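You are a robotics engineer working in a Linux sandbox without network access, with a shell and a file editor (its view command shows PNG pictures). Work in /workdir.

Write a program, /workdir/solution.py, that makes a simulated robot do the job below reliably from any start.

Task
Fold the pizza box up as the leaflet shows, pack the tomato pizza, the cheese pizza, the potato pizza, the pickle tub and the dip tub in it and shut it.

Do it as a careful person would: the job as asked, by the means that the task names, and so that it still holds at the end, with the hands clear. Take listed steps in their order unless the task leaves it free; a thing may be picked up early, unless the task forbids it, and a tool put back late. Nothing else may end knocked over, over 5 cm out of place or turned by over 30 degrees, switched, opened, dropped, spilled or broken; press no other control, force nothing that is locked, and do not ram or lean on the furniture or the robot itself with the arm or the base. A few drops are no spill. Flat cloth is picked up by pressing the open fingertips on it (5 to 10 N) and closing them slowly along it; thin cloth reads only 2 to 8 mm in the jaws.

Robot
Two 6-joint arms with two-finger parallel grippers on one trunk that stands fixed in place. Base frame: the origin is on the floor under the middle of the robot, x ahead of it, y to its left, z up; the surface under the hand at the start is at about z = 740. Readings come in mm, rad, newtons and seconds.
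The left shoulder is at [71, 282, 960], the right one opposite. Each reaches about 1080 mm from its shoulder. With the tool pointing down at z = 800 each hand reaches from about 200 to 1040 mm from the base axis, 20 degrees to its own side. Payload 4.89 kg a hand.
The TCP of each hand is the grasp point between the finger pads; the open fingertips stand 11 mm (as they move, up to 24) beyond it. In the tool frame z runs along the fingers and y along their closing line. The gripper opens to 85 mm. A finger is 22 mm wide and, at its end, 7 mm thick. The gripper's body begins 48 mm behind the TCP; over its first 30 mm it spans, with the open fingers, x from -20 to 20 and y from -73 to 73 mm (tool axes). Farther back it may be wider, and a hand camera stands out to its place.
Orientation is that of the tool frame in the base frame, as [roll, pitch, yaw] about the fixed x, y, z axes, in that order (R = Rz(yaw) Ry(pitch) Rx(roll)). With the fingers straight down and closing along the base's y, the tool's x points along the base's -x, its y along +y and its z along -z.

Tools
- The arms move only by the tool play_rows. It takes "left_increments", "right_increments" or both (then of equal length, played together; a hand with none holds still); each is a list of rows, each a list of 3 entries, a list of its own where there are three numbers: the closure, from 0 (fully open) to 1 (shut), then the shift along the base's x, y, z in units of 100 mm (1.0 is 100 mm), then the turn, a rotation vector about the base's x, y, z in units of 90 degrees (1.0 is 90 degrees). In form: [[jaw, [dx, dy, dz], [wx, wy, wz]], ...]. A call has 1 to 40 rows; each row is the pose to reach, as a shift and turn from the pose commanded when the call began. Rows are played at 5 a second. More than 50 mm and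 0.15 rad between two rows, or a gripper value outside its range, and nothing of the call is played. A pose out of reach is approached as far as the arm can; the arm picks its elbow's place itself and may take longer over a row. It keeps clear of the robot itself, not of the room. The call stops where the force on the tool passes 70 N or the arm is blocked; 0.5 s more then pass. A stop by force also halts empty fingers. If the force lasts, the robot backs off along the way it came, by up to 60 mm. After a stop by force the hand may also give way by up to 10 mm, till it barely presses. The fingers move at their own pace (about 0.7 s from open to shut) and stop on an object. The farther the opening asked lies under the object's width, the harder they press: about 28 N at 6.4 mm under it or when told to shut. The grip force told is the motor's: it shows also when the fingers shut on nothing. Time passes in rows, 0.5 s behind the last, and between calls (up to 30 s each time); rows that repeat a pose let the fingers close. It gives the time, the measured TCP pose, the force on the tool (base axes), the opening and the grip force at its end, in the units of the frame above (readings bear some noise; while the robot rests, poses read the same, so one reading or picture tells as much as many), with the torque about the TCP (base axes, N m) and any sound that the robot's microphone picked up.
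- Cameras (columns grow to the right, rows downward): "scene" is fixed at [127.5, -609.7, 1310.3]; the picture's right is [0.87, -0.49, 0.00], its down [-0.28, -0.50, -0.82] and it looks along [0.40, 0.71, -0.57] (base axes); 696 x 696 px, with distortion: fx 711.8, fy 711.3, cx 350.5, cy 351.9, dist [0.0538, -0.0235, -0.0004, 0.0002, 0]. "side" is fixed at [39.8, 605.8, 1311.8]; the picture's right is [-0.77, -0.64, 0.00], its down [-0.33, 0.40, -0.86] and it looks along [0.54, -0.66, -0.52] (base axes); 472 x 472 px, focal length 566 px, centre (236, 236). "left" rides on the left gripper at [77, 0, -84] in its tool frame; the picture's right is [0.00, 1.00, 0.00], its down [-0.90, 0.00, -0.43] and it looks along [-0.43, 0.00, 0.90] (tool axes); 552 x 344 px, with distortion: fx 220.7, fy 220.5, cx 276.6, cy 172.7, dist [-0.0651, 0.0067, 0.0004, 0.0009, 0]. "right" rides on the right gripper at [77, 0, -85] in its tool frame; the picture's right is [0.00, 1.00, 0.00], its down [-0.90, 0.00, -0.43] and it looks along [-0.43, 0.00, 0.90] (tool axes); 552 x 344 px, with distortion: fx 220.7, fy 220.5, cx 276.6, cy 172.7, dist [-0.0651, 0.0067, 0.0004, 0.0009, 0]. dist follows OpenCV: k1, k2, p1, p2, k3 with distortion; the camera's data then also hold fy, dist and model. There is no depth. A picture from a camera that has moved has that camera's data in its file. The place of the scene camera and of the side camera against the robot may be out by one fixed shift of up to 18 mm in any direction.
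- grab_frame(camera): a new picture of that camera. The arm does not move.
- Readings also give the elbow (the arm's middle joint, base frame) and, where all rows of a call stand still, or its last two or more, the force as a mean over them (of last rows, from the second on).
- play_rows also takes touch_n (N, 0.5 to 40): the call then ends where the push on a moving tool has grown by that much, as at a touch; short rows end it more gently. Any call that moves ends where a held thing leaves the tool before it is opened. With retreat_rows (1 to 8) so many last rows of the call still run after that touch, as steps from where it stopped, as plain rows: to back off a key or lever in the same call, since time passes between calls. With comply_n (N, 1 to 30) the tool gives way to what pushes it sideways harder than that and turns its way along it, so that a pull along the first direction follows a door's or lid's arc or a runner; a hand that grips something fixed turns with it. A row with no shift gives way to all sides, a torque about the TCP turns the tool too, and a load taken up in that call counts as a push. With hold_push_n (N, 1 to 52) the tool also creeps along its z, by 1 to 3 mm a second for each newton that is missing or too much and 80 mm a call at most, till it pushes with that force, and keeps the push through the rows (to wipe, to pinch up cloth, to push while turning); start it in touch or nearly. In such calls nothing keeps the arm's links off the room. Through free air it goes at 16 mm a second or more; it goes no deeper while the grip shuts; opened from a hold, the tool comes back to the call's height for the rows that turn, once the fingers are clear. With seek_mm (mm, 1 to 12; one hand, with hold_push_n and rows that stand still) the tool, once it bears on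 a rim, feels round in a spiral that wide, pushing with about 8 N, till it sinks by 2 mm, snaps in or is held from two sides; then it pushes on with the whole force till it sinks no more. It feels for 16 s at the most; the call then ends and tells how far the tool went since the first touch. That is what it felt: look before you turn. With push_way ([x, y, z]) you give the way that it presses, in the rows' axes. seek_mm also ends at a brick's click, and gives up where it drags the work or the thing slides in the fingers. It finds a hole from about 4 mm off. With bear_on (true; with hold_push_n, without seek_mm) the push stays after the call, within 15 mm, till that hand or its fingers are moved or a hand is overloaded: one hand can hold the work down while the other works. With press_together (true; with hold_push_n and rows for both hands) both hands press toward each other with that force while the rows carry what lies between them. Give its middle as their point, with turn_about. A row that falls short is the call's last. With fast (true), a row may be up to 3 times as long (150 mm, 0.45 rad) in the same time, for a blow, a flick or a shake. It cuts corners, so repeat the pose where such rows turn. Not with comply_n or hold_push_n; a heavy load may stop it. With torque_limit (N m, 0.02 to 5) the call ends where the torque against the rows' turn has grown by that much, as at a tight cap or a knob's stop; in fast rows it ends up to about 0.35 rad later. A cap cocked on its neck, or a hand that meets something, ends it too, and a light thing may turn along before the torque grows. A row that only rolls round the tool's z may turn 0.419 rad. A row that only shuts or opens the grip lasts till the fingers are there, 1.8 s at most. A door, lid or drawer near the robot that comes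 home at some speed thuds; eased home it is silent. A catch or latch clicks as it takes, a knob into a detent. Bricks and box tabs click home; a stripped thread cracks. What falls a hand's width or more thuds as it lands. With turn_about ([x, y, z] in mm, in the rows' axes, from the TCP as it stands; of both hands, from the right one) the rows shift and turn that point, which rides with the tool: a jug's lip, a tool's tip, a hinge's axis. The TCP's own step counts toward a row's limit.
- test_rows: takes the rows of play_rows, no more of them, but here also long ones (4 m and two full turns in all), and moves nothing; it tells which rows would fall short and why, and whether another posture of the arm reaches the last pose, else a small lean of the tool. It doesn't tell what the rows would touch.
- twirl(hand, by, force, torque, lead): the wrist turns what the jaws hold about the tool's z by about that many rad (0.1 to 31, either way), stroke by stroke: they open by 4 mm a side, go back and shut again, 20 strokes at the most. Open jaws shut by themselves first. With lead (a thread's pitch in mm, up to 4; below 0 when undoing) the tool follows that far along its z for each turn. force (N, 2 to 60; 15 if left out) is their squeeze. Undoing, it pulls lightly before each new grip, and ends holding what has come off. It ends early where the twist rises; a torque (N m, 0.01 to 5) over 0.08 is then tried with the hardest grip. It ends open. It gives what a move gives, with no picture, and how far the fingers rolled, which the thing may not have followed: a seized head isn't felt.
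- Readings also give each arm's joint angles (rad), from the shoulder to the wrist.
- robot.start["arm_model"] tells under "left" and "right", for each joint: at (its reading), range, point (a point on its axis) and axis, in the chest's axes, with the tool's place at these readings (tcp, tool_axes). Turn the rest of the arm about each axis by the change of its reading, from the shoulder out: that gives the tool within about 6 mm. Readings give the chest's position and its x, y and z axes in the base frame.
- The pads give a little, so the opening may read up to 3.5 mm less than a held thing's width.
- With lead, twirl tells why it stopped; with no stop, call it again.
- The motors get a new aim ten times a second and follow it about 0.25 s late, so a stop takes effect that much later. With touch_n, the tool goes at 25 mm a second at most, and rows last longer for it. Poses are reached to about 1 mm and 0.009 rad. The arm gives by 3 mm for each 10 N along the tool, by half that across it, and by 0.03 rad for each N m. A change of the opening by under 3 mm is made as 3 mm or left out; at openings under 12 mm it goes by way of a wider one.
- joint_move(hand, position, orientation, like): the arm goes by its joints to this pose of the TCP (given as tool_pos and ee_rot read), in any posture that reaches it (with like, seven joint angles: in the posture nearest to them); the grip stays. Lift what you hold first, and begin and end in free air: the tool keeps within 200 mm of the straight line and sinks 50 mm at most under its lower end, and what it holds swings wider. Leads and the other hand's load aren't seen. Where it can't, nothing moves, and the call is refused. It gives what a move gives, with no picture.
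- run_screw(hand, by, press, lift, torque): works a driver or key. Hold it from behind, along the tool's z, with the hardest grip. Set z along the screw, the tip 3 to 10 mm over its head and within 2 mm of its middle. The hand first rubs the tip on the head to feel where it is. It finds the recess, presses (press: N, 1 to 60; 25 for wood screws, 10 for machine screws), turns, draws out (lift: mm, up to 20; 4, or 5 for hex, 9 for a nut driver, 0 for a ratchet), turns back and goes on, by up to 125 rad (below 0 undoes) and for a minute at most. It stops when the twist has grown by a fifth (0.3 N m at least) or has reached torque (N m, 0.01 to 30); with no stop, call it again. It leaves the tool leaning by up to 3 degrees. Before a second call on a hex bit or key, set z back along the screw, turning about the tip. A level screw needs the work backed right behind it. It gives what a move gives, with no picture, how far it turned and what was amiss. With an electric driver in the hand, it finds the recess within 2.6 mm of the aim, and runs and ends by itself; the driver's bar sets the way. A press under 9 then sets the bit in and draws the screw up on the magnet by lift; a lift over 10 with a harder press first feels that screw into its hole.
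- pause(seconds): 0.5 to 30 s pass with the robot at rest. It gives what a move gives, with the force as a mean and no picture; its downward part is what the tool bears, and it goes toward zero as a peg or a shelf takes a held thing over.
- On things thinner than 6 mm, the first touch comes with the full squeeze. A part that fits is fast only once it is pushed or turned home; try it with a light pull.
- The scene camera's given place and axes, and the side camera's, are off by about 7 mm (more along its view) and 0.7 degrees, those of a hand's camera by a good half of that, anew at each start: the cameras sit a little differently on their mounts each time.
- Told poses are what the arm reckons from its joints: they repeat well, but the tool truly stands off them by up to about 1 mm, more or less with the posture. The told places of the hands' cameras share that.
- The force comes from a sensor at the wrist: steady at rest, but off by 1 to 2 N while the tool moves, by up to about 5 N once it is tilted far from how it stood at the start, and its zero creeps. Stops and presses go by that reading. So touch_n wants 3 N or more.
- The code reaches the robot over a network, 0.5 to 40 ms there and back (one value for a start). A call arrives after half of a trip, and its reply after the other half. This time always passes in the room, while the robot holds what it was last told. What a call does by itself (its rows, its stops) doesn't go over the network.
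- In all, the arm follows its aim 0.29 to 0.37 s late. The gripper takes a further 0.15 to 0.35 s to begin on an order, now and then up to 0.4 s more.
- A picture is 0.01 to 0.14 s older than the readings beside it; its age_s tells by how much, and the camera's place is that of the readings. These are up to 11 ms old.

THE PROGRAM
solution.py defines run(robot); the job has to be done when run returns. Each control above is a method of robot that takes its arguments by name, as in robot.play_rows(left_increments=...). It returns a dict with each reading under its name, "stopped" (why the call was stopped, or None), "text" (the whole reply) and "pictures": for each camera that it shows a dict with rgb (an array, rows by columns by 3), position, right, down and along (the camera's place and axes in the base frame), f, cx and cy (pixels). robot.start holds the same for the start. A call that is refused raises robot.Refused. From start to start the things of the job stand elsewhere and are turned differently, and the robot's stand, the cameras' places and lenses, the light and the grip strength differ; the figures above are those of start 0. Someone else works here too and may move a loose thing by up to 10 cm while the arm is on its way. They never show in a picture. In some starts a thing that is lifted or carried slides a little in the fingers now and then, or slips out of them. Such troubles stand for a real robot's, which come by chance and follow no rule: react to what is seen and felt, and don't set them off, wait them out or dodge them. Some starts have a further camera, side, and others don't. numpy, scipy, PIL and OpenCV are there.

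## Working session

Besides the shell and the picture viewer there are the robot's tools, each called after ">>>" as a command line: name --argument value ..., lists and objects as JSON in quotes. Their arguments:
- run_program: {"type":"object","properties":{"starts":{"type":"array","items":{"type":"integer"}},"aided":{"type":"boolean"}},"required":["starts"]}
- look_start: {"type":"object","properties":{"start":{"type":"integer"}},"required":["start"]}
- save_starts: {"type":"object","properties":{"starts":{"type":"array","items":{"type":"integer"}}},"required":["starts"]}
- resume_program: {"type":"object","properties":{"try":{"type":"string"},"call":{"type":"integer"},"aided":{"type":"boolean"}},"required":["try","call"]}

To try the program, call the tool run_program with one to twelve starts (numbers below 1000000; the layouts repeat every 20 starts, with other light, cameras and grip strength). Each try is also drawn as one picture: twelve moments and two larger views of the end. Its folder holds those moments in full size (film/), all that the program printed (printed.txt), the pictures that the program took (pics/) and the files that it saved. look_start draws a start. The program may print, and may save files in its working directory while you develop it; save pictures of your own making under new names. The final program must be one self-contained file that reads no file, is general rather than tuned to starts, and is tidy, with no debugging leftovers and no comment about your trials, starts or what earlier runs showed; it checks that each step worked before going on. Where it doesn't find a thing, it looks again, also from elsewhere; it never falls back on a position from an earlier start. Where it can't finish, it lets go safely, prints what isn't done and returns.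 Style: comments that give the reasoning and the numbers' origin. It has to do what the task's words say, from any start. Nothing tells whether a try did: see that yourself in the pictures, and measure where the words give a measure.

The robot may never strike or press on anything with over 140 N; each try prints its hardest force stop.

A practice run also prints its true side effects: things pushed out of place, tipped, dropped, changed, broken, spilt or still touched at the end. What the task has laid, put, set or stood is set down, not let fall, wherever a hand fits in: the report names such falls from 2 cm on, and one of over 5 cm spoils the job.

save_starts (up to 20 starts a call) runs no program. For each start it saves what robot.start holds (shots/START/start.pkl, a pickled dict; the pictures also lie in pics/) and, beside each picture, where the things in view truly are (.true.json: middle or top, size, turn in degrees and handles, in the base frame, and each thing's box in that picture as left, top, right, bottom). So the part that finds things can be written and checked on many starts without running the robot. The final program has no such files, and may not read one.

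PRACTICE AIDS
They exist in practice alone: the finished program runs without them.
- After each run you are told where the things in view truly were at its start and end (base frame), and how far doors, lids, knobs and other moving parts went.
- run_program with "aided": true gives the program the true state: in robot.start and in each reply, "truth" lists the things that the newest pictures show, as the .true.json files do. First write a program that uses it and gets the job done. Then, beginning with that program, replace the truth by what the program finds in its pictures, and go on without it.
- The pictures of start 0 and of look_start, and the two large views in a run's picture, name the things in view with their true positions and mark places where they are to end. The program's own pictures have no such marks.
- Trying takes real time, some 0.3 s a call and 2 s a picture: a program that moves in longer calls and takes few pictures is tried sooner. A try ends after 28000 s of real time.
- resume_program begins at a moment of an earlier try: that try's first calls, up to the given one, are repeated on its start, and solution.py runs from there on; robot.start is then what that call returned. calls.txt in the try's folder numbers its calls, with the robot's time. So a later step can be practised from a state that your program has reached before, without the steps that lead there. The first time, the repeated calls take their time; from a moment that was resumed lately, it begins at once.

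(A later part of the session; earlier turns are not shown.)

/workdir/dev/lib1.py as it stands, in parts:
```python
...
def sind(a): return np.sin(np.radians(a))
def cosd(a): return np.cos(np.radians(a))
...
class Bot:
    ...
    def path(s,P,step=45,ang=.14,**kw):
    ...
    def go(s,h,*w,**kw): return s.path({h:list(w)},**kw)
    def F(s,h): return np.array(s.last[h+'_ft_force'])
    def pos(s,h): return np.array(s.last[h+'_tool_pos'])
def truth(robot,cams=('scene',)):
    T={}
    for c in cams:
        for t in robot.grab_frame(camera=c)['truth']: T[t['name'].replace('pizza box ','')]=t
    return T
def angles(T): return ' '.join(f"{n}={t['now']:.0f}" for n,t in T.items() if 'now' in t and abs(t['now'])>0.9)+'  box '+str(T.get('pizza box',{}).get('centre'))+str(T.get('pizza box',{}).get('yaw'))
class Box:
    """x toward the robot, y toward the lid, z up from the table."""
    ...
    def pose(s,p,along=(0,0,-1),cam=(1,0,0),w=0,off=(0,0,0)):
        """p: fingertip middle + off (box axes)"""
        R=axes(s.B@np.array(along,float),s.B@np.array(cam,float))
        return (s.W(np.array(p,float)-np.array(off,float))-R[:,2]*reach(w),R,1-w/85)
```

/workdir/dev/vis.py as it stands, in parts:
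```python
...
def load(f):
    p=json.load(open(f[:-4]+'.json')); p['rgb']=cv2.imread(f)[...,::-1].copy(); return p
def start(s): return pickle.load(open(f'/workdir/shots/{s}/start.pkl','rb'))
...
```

View /tmp/a.png

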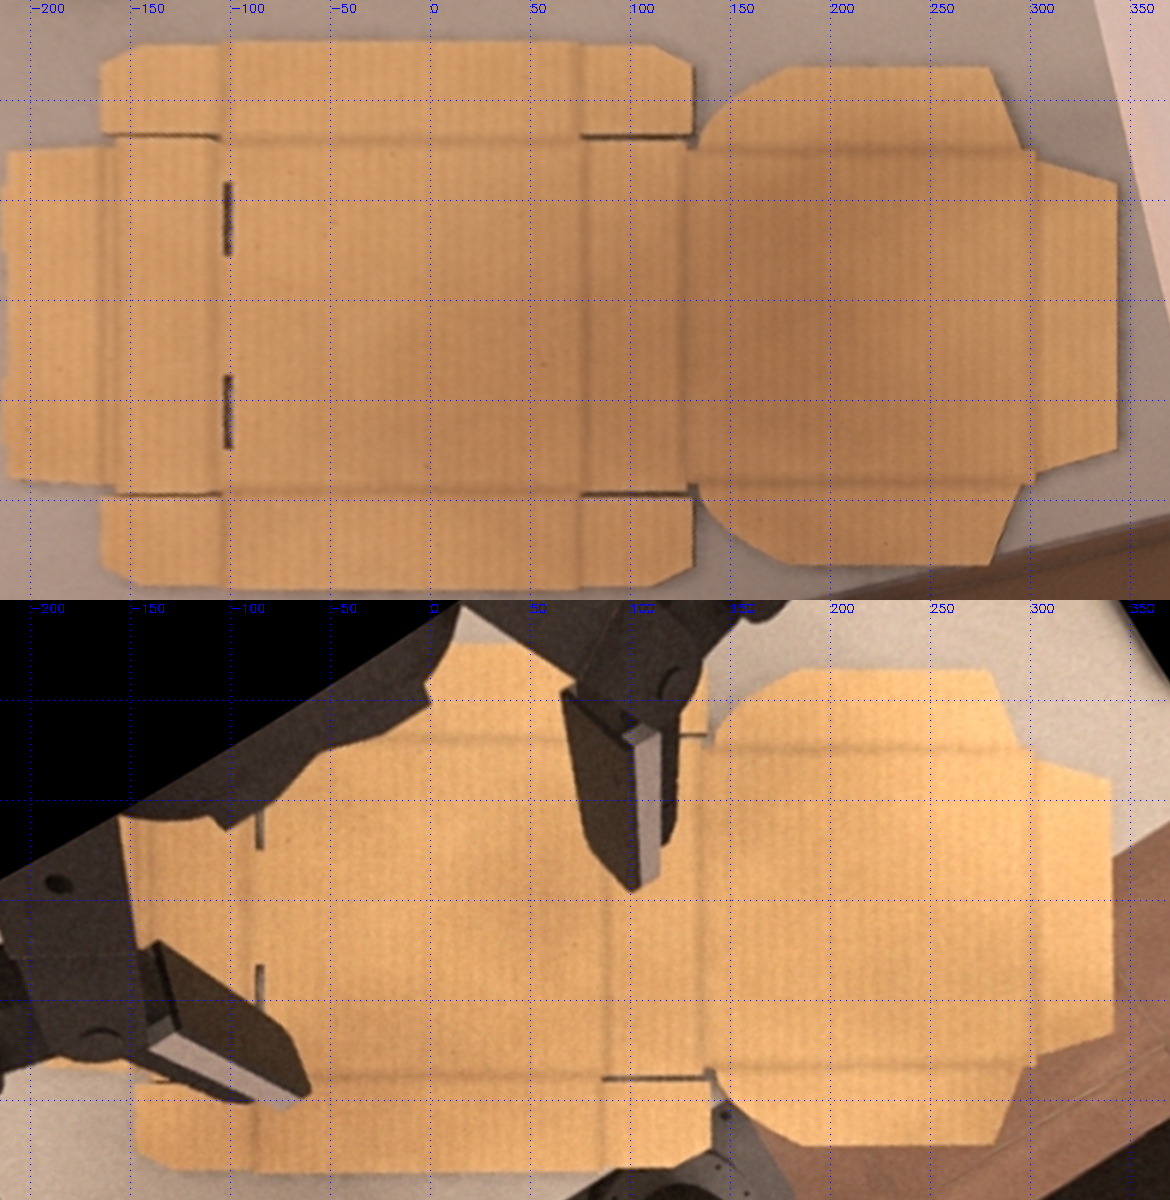

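```bash
cd /workdir; ls; cat dev/lib1.py; ls runs
```

```text
dev
pics
runs
shots
solution.py
start0
import numpy as np, cv2, json, time
from scipy.spatial.transform import Rotation as Rot
np.set_printoptions(precision=1,suppress=True,linewidth=200)
X,Y,Z=np.eye(3)
H=('left','right')
def unit(v): v=np.array(v,float); return v/np.linalg.norm(v)
def rot(axis,deg): return Rot.from_rotvec(unit(axis)*np.radians(deg)).as_matrix()
def sind(a): return np.sin(np.radians(a))
def cosd(a): return np.cos(np.radians(a))
def axes(along,cam):
    z=unit(along); x=unit(np.array(cam,float)-z*np.dot(cam,z)); return np.c_[x,np.cross(z,x),z]
def reach(w): return float(np.interp(w,[0,20,42.5,65,85],[23.9,23.9,22.3,17.8,10.7]))
class Stop(Exception): pass
class Bot:
    def __init__(s,robot):
        s.r=robot; s.last=robot.start; s.p={}; s.R={}; s.j={}
        for h in H:
            s.sync(h); w=robot.start[h+'_width']; s.j[h]=0. if w>84 else 1. if w<2 else 1-w/85
    def sync(s,h):
        s.p[h]=np.array(s.last[h+'_tool_pos'],float); s.R[h]=Rot.from_euler('xyz',s.last[h+'_ee_rot']).as_matrix()
    def path(s,P,step=45,ang=.14,**kw):
        n=max(len(v) for v in P.values()); rows={h:[] for h in P}; cur={h:(s.p[h],s.R[h],s.j[h]) for h in P}
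        for i in range(n):
            nx={}
            for h,v in P.items():
                w=v[min(i,len(v)-1)]; w=tuple(w)+(None,)*(3-len(w))
                nx[h]=tuple(c if a is None else a for a,c in zip(w,cur[h]))
            d={h:(np.array(nx[h][0])-cur[h][0],Rot.from_matrix(nx[h][1]@cur[h][1].T).as_rotvec()) for h in P}
            m=max(1,int(np.ceil(max(max(np.linalg.norm(a)/step,np.linalg.norm(b)/ang) for a,b in d.values()))))
            for k in range(1,m+1):
                for h in P: rows[h].append((cur[h][0]+d[h][0]*k/m,Rot.from_rotvec(d[h][1]*k/m).as_matrix()@cur[h][1],cur[h][2]+(nx[h][2]-cur[h][2])*k/m))
            cur=nx
        N=len(next(iter(rows.values())))
        for a in range(0,N,40):
            arg={h+'_increments':[[float(np.clip(j,0,1)),list((p-s.p[h])/100),list(Rot.from_matrix(R@s.R[h].T).as_rotvec()/(np.pi/2))] for p,R,j in rows[h][a:a+40]] for h in P}
            s.last=s.r.play_rows(**arg,**kw)
            for h in P: s.p[h],s.R[h],s.j[h]=rows[h][a:a+40][-1]
            ex=[l for l in s.last['text'].split('\n') if not l.startswith(('t:','left_','right_','chest','left joints','right joints','stopped in','stops so far'))]
            if ex:
                print('TXT',ex)
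                if any('out of reach' in l for l in ex): raise Stop(ex)
            if s.last['stopped']:
                for h in P: s.sync(h)
                if 'as much' not in s.last['stopped']: raise Stop(s.last['stopped'])
                break
        if 'hold_push_n' in kw:
            for h in P: s.sync(h)
        for h in P:
            e=np.array(s.last[h+'_tool_pos'])-s.p[h]
            if np.linalg.norm(e)>8: print('SHORT',h,e)
        return s.last
    def go(s,h,*w,**kw): return s.path({h:list(w)},**kw)
    def F(s,h): return np.array(s.last[h+'_ft_force'])
    def pos(s,h): return np.array(s.last[h+'_tool_pos'])
def truth(robot,cams=('scene',)):
    T={}
    for c in cams:
        for t in robot.grab_frame(camera=c)['truth']: T[t['name'].replace('pizza box ','')]=t
    return T
def angles(T): return ' '.join(f"{n}={t['now']:.0f}" for n,t in T.items() if 'now' in t and abs(t['now'])>0.9)+'  box '+str(T.get('pizza box',{}).get('centre'))+str(T.get('pizza box',{}).get('yaw'))
class Box:
    """x toward the robot, y toward the lid, z up from the table."""
    def __init__(s,c,yaw):
        s.c=np.array([c[0],c[1],740.]); s.B=rot(Z,yaw)
        s.front,s.lid='left','right'
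        if s.B[1,1]>0: s.B[:,0]*=-1; s.front,s.lid='right','left'
    def W(s,*p): return s.c+s.B@np.array(p,float).ravel()
    def L(s,p): return s.B.T@(np.array(p)-s.c)
    def pose(s,p,along=(0,0,-1),cam=(1,0,0),w=0,off=(0,0,0)):
        """p: fingertip middle + off (box axes)"""
        R=axes(s.B@np.array(along,float),s.B@np.array(cam,float))
        return (s.W(np.array(p,float)-np.array(off,float))-R[:,2]*reach(w),R,1-w/85)
002_start0
003_start4
004_start4
005_start4
006_start4
007_start4
008_start4
009_start3
010_start3
011_start4
012_start1
012_start16
012_start6
```

```bash
cd /workdir; cat dev/vis.py; diff <(cat dev/lib1.py) solution.py; cat shots/0/pics/*scene.true.json | head -150
```

```text
import numpy as np, cv2, pickle, json, glob
def project(pic,P):
    P=np.asarray(P,float)-np.asarray(pic['position'])
    z=P@np.asarray(pic['along']); x=P@np.asarray(pic['right'])/z; y=P@np.asarray(pic['down'])/z
    if 'dist' in pic:
        k1,k2,p1,p2,k3=pic['dist']; r=x*x+y*y; g=1+r*(k1+r*(k2+r*k3))
        x,y=x*g+2*p1*x*y+p2*(r+2*x*x),y*g+p1*(r+2*y*y)+2*p2*x*y
    u=np.stack([pic['cx']+pic['f']*x,pic['cy']+pic.get('fy',pic['f'])*y],-1)
    u[z<=1]=-1e4
    return u
def ortho(pic,x0=230,x1=930,y0=-500,y1=550,res=2.5,z=742):
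    xs=np.arange(x1,x0,-res); ys=np.arange(y1,y0,-res)
    G=np.stack(np.broadcast_arrays(xs[:,None],ys[None,:],float(z)),-1)
    u=project(pic,G).astype(np.float32)
    return cv2.remap(pic['rgb'],u[...,0],u[...,1],cv2.INTER_LINEAR)
def load(f):
    p=json.load(open(f[:-4]+'.json')); p['rgb']=cv2.imread(f)[...,::-1].copy(); return p
def start(s): return pickle.load(open(f'/workdir/shots/{s}/start.pkl','rb'))
def save(f,im): cv2.imwrite(f,np.ascontiguousarray(im[...,::-1]))
def tile(ims,n):
    h=max(i.shape[0] for i in ims); w=max(i.shape[1] for i in ims)
    W=np.zeros((h*((len(ims)+n-1)//n),w*n,3),np.uint8)
    for k,i in enumerate(ims): W[k//n*h:k//n*h+i.shape[0],k%n*w:k%n*w+i.shape[1]]=i
    return W
72a73,98
> def run(robot):
>     b=Bot(robot); t0=time.time()
>     T={t['name']:t for t in robot.start['truth']}
>     bx=Box(T['pizza box']['centre'],T['pizza box']['yaw']); A,Bh=bx.front,bx.lid
>     N={446:9,473:12,425:12,509:15}[int(bx.c[0])]
>     def rep(tag,pic=False): print(tag,bx.L(b.pos(Bh)),bx.B.T@b.F(Bh),bx.B.T@b.F(A),angles(truth(robot,['side'])) if pic else '',round(time.time()-t0))
>     al=(0,sind(30),-cosd(30))
>     b.path({A:[bx.pose((0,-20,80),al),bx.pose((0,-20,7),al)],Bh:[bx.pose((-160,60,150)),bx.pose((-160,0,60))]})
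>     b.go(A,*[(None,)]*6,hold_push_n=35,bear_on=True,push_way=[0,0,-1])
>     L=49.6
>     for s in (-1,1):
>         b.go(Bh,bx.pose((s*155,-10,30)),bx.pose((s*155,-10,6)),bx.pose((s*155,-10,-.2)),step=25)
>         b.go(Bh,bx.pose((s*140,-10,-.2)),step=2,touch_n=4); rep('edge')
>         e=s*bx.L(b.pos(Bh))[0]
>         b.go(Bh,*[bx.pose((s*(e-L+(L-3)*cosd(a)),-10,L*sind(a))) for a in (0,0,1,4,8,12,17,22,27,32,38,44,50,55)],hold_push_n=N,push_way=list(-s*bx.B@X)); rep('lift',True)
>         def arc(a,y=45,d=10):
>             lean=np.interp(a,[25,75],[25,0]); u=np.array([s*sind(lean),0,cosd(lean)]); n=np.array([-s*cosd(lean),0,sind(lean)])
>             r=L if a+lean<90 else L-d
>             C=np.array([s*(86.4+r*cosd(a)+1.5*sind(a)),y,1.5+r*sind(a)-1.5*cosd(a)])
>             return bx.pose(C-(d*u if a+lean<90 else 0)-11*n,-u)
>         b.go(Bh,bx.pose((s*160,-10,30)),step=12); rep('free',True)
>         p=arc(25)
>         b.go(Bh,(p[0]+bx.B@X*s*12,p[1]),*[arc(a) for a in list(range(25,136,8))+[138]],step=20); rep('over')
>         robot.pause(seconds=4)
>         b.go(Bh,*[arc(a) for a in range(130,59,-14)],bx.pose((s*140,110,90)),step=30); rep('rest',True)
>         if s<0: b.go(Bh,bx.pose((150,110,90)))
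{"time_s": 0.0, "things": [{"name": "pizza box", "centre": [463.0, 76.0, 741.0], "size": [173.0, 183.0, 3.0], "yaw": 148.0, "tilt": 0, "foot_top_z": [740.0, 743.0], "box": [234, 337, 378, 425]}, {"name": "tomato pizza", "centre": [693.0, 111.0, 750.0], "size": [58.0, 58.0, 20.0], "yaw": 94.0, "tilt": 0, "foot_top_z": [740.0, 760.0], "box": [419, 298, 459, 328]}, {"name": "pizza box inside", "top": [462.0, 75.0, 743.0], "size": [146.0, 146.0], "yaw": 148.0}, {"name": "cheese pizza", "centre": [654.0, 22.0, 750.0], "size": [58.0, 58.0, 20.0], "yaw": 177.0, "tilt": 0, "foot_top_z": [740.0, 760.0], "box": [434, 334, 477, 367]}, {"name": "potato pizza", "centre": [672.0, -62.0, 750.0], "size": [58.0, 58.0, 20.0], "yaw": 176.0, "tilt": 0, "foot_top_z": [740.0, 760.0], "box": [483, 361, 529, 397]}, {"name": "pickle tub", "centre": [717.0, 243.0, 750.0], "size": [44.0, 44.0, 21.0], "yaw": 5.0, "tilt": 0, "foot_top_z": [740.0, 761.0], "box": [390, 260, 417, 283]}, {"name": "dip tub", "centre": [600.0, -226.0, 750.0], "size": [44.0, 44.0, 21.0], "yaw": 106.0, "tilt": 0, "foot_top_z": [740.0, 761.0], "box": [534, 456, 577, 497]}, {"name": "pizza box inner wall", "centre": [553.0, 222.0, 741.0], "handles": [[561.0, 236.0, 741.0]], "moves": "turns", "axis": [0.85, -0.52, 0.0], "pivot": [540.0, 202.0, 741.0], "now": 0.0, "shut_open": [90.0, 0.0], "box": [262, 298, 375, 318]}, {"name": "pizza box wall top", "centre": [538.0, 199.0, 741.0], "moves": "turns", "axis": [0.85, -0.52, 0.0], "pivot": [536.0, 196.0, 741.0], "now": -0.0, "shut_open": [90.0, 0.0], "box": [262, 316, 375, 320]}, {"name": "pizza box right front ear", "centre": [430.0, 235.0, 741.0], "handles": [[445.0, 252.0, 741.0]], "moves": "turns", "axis": [0.85, -0.52, 0.0], "pivot": [414.0, 210.0, 741.0], "now": -0.0, "shut_open":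 [90.0, 0.0], "box": [222, 315, 258, 338]}, {"name": "pizza box front wall", "centre": [524.0, 175.0, 741.0], "moves": "turns", "axis": [0.85, -0.52, 0.0], "pivot": [511.0, 154.0, 741.0], "now": -0.0, "shut_open": [90.0, 0.0], "box": [254, 318, 378, 338]}, {"name": "small croquette", "centre": [470.0, -365.0, 759.0], "size": [67.0, 46.0, 30.0], "yaw": -90.0, "tilt": 0, "foot_top_z": [744.0, 774.0], "box": [517, 591, 600, 671]}, {"name": "pizza box left lid wing", "centre": [428.0, -173.0, 741.0], "handles": [[434.0, -190.0, 741.0]], "moves": "turns", "axis": [-0.52, -0.85, 0.0], "pivot": [413.0, -160.0, 741.0], "now": 0.0, "shut_open": [90.0, 0.0], "box": [375, 455, 417, 573]}, {"name": "sauce tub", "centre": [582.0, -470.0, 755.0], "size": [50.0, 50.0, 30.0], "yaw": -90.0, "tilt": 0, "foot_top_z": [740.0, 770.0]}, {"name": "chicken bite", "centre": [392.0, -360.0, 758.0], "size": [32.0, 34.0, 28.0], "yaw": -90.0, "tilt": 0, "foot_top_z": [744.0, 772.0], "box": [457, 641, 507, 692]}, {"name": "pizza box left back ear", "centre": [497.0, -80.0, 741.0], "handles": [[477.0, -93.0, 741.0]], "moves": "turns", "axis": [-0.85, 0.52, 0.0], "pivot": [512.0, -57.0, 741.0], "now": 0.0, "shut_open": [90.0, 0.0], "box": [381, 421, 419, 456]}]}
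```

View /workdir/start0/pics/000_scene.png

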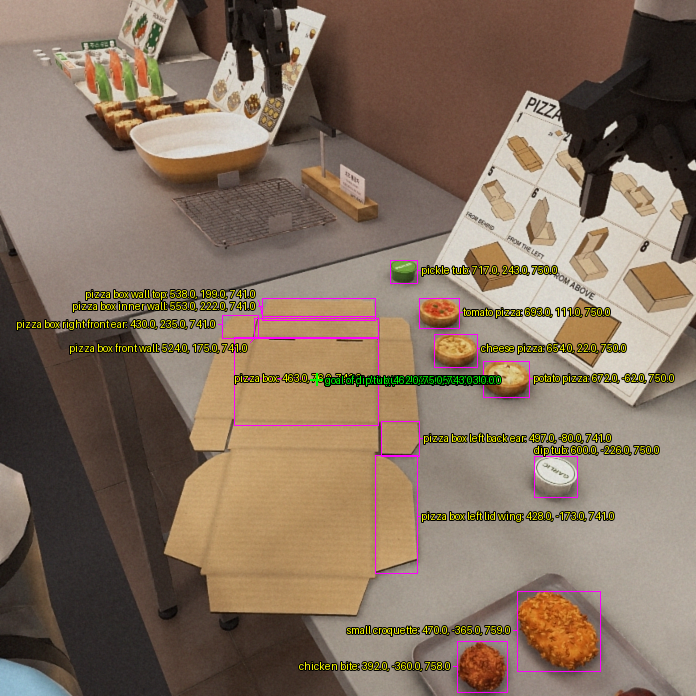

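View /workdir/runs/012_start16/film.png

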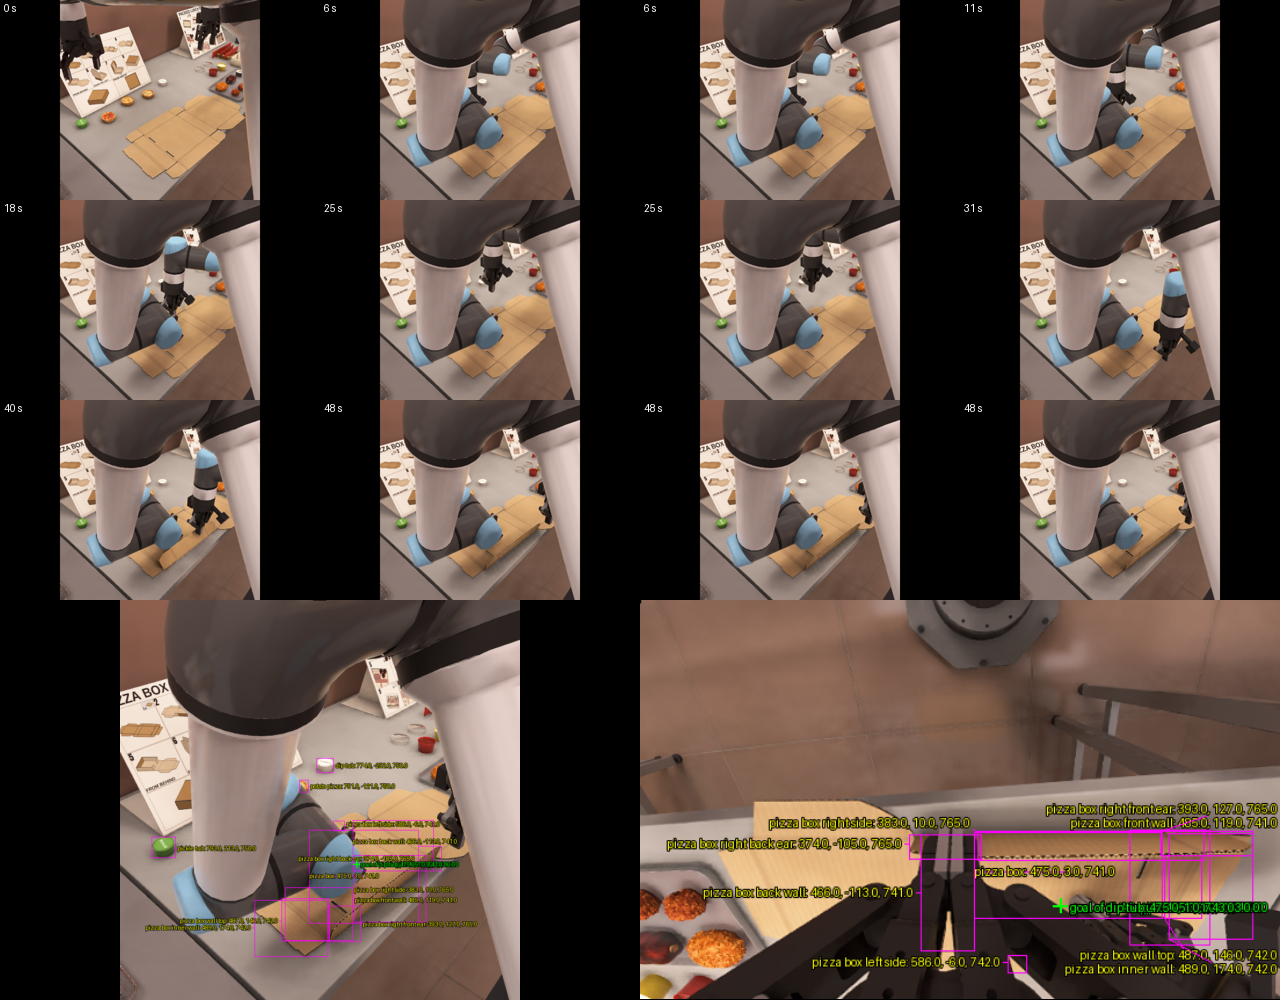

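```bash
cd /workdir; python3 - <<'E'
import json
for s in range(20):
    for c in ('scene','side','left','right'):
        import glob
        f=glob.glob(f'shots/{s}/pics/*{c}.true.json')
        if not f: continue
        T={t['name']:t for t in json.load(open(f[0]))['things']}
        if 'pizza box' in T:
            print(s,T['pizza box']['centre'],T['pizza box']['yaw'],[ (n[:3],T[n]['centre'][:2]) for n in ('tomato pizza','cheese pizza','potato pizza','pickle tub','dip tub') if n in T]); break
E
cat dev/lib1.py > solution.py; cat >> solution.py <<'E'
def run(robot):
    b=Bot(robot); t0=time.time()
    T={t['name']:t for t in robot.start['truth']}
    bx=Box(T['pizza box']['centre'],T['pizza box']['yaw']); A,Bh=bx.front,bx.lid
    rows,dl,lean={446:(1,4,0),473:(2,4,0),425:(1,6,5),509:(3,4,5)}[int(bx.c[0])]
    print('variant',rows,dl,lean)
    def rep(tag,pic=False): print(tag,bx.L(b.pos(Bh)),bx.B.T@b.F(Bh),bx.B.T@b.F(A),angles(truth(robot,['side'])) if pic else '',round(time.time()-t0))
    al=(0,sind(30),-cosd(30))
    b.path({A:[bx.pose((0,-20,80),al),bx.pose((0,-20,7),al)],Bh:[bx.pose((-160,60,150)),bx.pose((-160,0,60))]})
    b.go(A,*[(None,)]*6,hold_push_n=35,bear_on=True,push_way=[0,0,-1])
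    L=49.6
    for s in (-1,1):
        u=(s*sind(lean),0,-cosd(lean)); off=-s*11*np.array([cosd(lean),0,s*s*sind(lean)*s])
        off=np.array([-s*11*cosd(lean),0,-11*sind(lean)])
        P=lambda r,z: bx.pose((s*r,-10,z),u,off=off)
        b.go(Bh,P(143,30),P(143,5),step=25)
        b.go(Bh,P(143,-5),step=2,touch_n=4); rep('table')
        tip=lambda: bx.L(b.pos(Bh)+b.R[Bh][:,2]*23.9)+off
        z0=tip()[2]
        b.go(Bh,P(143,z0+1.0),P(141,z0+1.0))
        b.go(Bh,P(130,z0+1.0),step=2,touch_n=5); rep('edge')
        e=s*tip()[0]; print('z0',z0,'e',e)
        b.go(Bh,P(e+1,z0+.5),P(e+1,z0-2),P(e-dl,z0-2),P(e-dl,z0-2)); rep('loaded')
        b.go(Bh,*[P(e-L+(L-dl)*cosd(a),z0+(L-dl)*sind(a)) for a in np.linspace(0,42,rows+1)[1:]]); rep('lift',True)
        b.go(Bh,P(150,40),step=12); rep('free',True)
        if s<0: b.go(Bh,bx.pose((-150,110,90)),bx.pose((150,110,90)))
E
```

```text
0 [463.0, 76.0, 741.0] 148.0 [('tom', [693.0, 111.0]), ('che', [654.0, 22.0]), ('pot', [672.0, -62.0]), ('pic', [717.0, 243.0]), ('dip', [600.0, -226.0])]
1 [446.0, 108.0, 741.0] -175.0 [('tom', [715.0, 140.0]), ('che', [709.0, 32.0]), ('pot', [713.0, -93.0]), ('pic', [677.0, 241.0]), ('dip', [715.0, -184.0])]
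2 [527.0, 181.0, 741.0] -173.0 [('tom', [766.0, 62.0]), ('che', [736.0, 246.0]), ('pot', [774.0, -49.0]), ('pic', [722.0, 147.0]), ('dip', [645.0, -249.0])]
3 [550.0, -67.0, 741.0] 174.0 [('tom', [810.0, 116.0]), ('che', [818.0, -146.0]), ('pot', [691.0, -403.0]), ('pic', [789.0, -29.0]), ('dip', [799.0, -314.0])]
4 [573.0, 74.0, 741.0] -179.0 [('tom', [774.0, 33.0]), ('che', [790.0, -258.0]), ('pot', [772.0, 156.0]), ('pic', [729.0, 255.0]), ('dip', [765.0, -143.0])]
5 [507.0, 94.0, 741.0] -165.0 [('tom', [696.0, 180.0]), ('che', [676.0, 277.0]), ('pot', [772.0, -50.0]), ('pic', [744.0, 32.0]), ('dip', [745.0, -145.0])]
6 [509.0, 21.0, 741.0] -170.0 [('tom', [765.0, 108.0]), ('che', [728.0, -128.0]), ('pot', [749.0, -263.0]), ('pic', [718.0, -27.0]), ('dip', [611.0, -397.0])]
7 [486.0, 135.0, 741.0] -156.0 [('tom', [719.0, 156.0]), ('che', [759.0, 45.0]), ('pot', [760.0, -153.0]), ('pic', [747.0, 258.0]), ('dip', [684.0, -278.0])]
8 [503.0, 153.0, 741.0] 175.0 [('tom', [727.0, 132.0]), ('che', [672.0, 30.0]), ('pot', [696.0, -85.0]), ('pic', [732.0, 279.0]), ('dip', [702.0, -190.0])]
9 [501.0, 154.0, 741.0] 171.0 [('tom', [749.0, 274.0]), ('che', [762.0, -55.0]), ('pot', [711.0, 175.0]), ('pic', [723.0, 94.0]), ('dip', [668.0, -258.0])]
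10 [441.0, 62.0, 741.0] 163.0 [('tom', [674.0, 168.0]), ('che', [676.0, 74.0]), ('pot', [710.0, -73.0]), ('pic', [763.0, 280.0]), ('dip', [590.0, -176.0])]
11 [424.0, 160.0, 741.0] 7.0 [('tom', [699.0, 132.0]), ('che', [646.0, 26.0]), ('pot', [597.0, -68.0]), ('pic', [720.0, 227.0]), ('dip', [650.0, -208.0])]
12 [580.0, 45.0, 741.0] 167.0 [('tom', [831.0, 68.0]), ('che', [799.0, -13.0]), ('pot', [813.0, -101.0]), ('pic', [802.0, 156.0]), ('dip', [726.0, -241.0])]
13 [459.0, -48.0, 741.0] 159.0 [('tom', [697.0, 52.0]), ('che', [726.0, -78.0]), ('pot', [694.0, -168.0]), ('pic', [696.0, 156.0]), ('dip', [603.0, -250.0])]
14 [473.0, 56.0, 741.0] 167.0 [('tom', [705.0, 110.0]), ('che', [724.0, -20.0]), ('pot', [654.0, -103.0]), ('pic', [649.0, 231.0]), ('dip', [622.0, -209.0])]
15 [532.0, 122.0, 741.0] 159.0 [('tom', [729.0, 100.0]), ('che', [713.0, -89.0]), ('pot', [754.0, -239.0]), ('pic', [754.0, 218.0]), ('dip', [791.0, -134.0])]
16 [473.0, 3.0, 741.0] 175.0 [('tom', [749.0, 117.0]), ('che', [781.0, -15.0]), ('pot', [751.0, -121.0]), ('pic', [793.0, 213.0]), ('dip', [774.0, -252.0])]
17 [539.0, -31.0, 741.0] 151.0 [('tom', [762.0, 76.0]), ('che', [772.0, -31.0]), ('pot', [756.0, -135.0]), ('pic', [700.0, 183.0]), ('dip', [662.0, -303.0])]
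18 [425.0, 13.0, 741.0] -172.0 [('tom', [654.0, 37.0]), ('che', [772.0, 215.0]), ('pot', [660.0, -104.0]), ('pic', [670.0, 165.0]), ('dip', [665.0, -192.0])]
19 [526.0, 68.0, 741.0] -172.0 [('tom', [735.0, 172.0]), ('che', [799.0, 72.0]), ('pot', [797.0, -24.0]), ('pic', [748.0, 293.0]), ('dip', [741.0, -189.0])]
```

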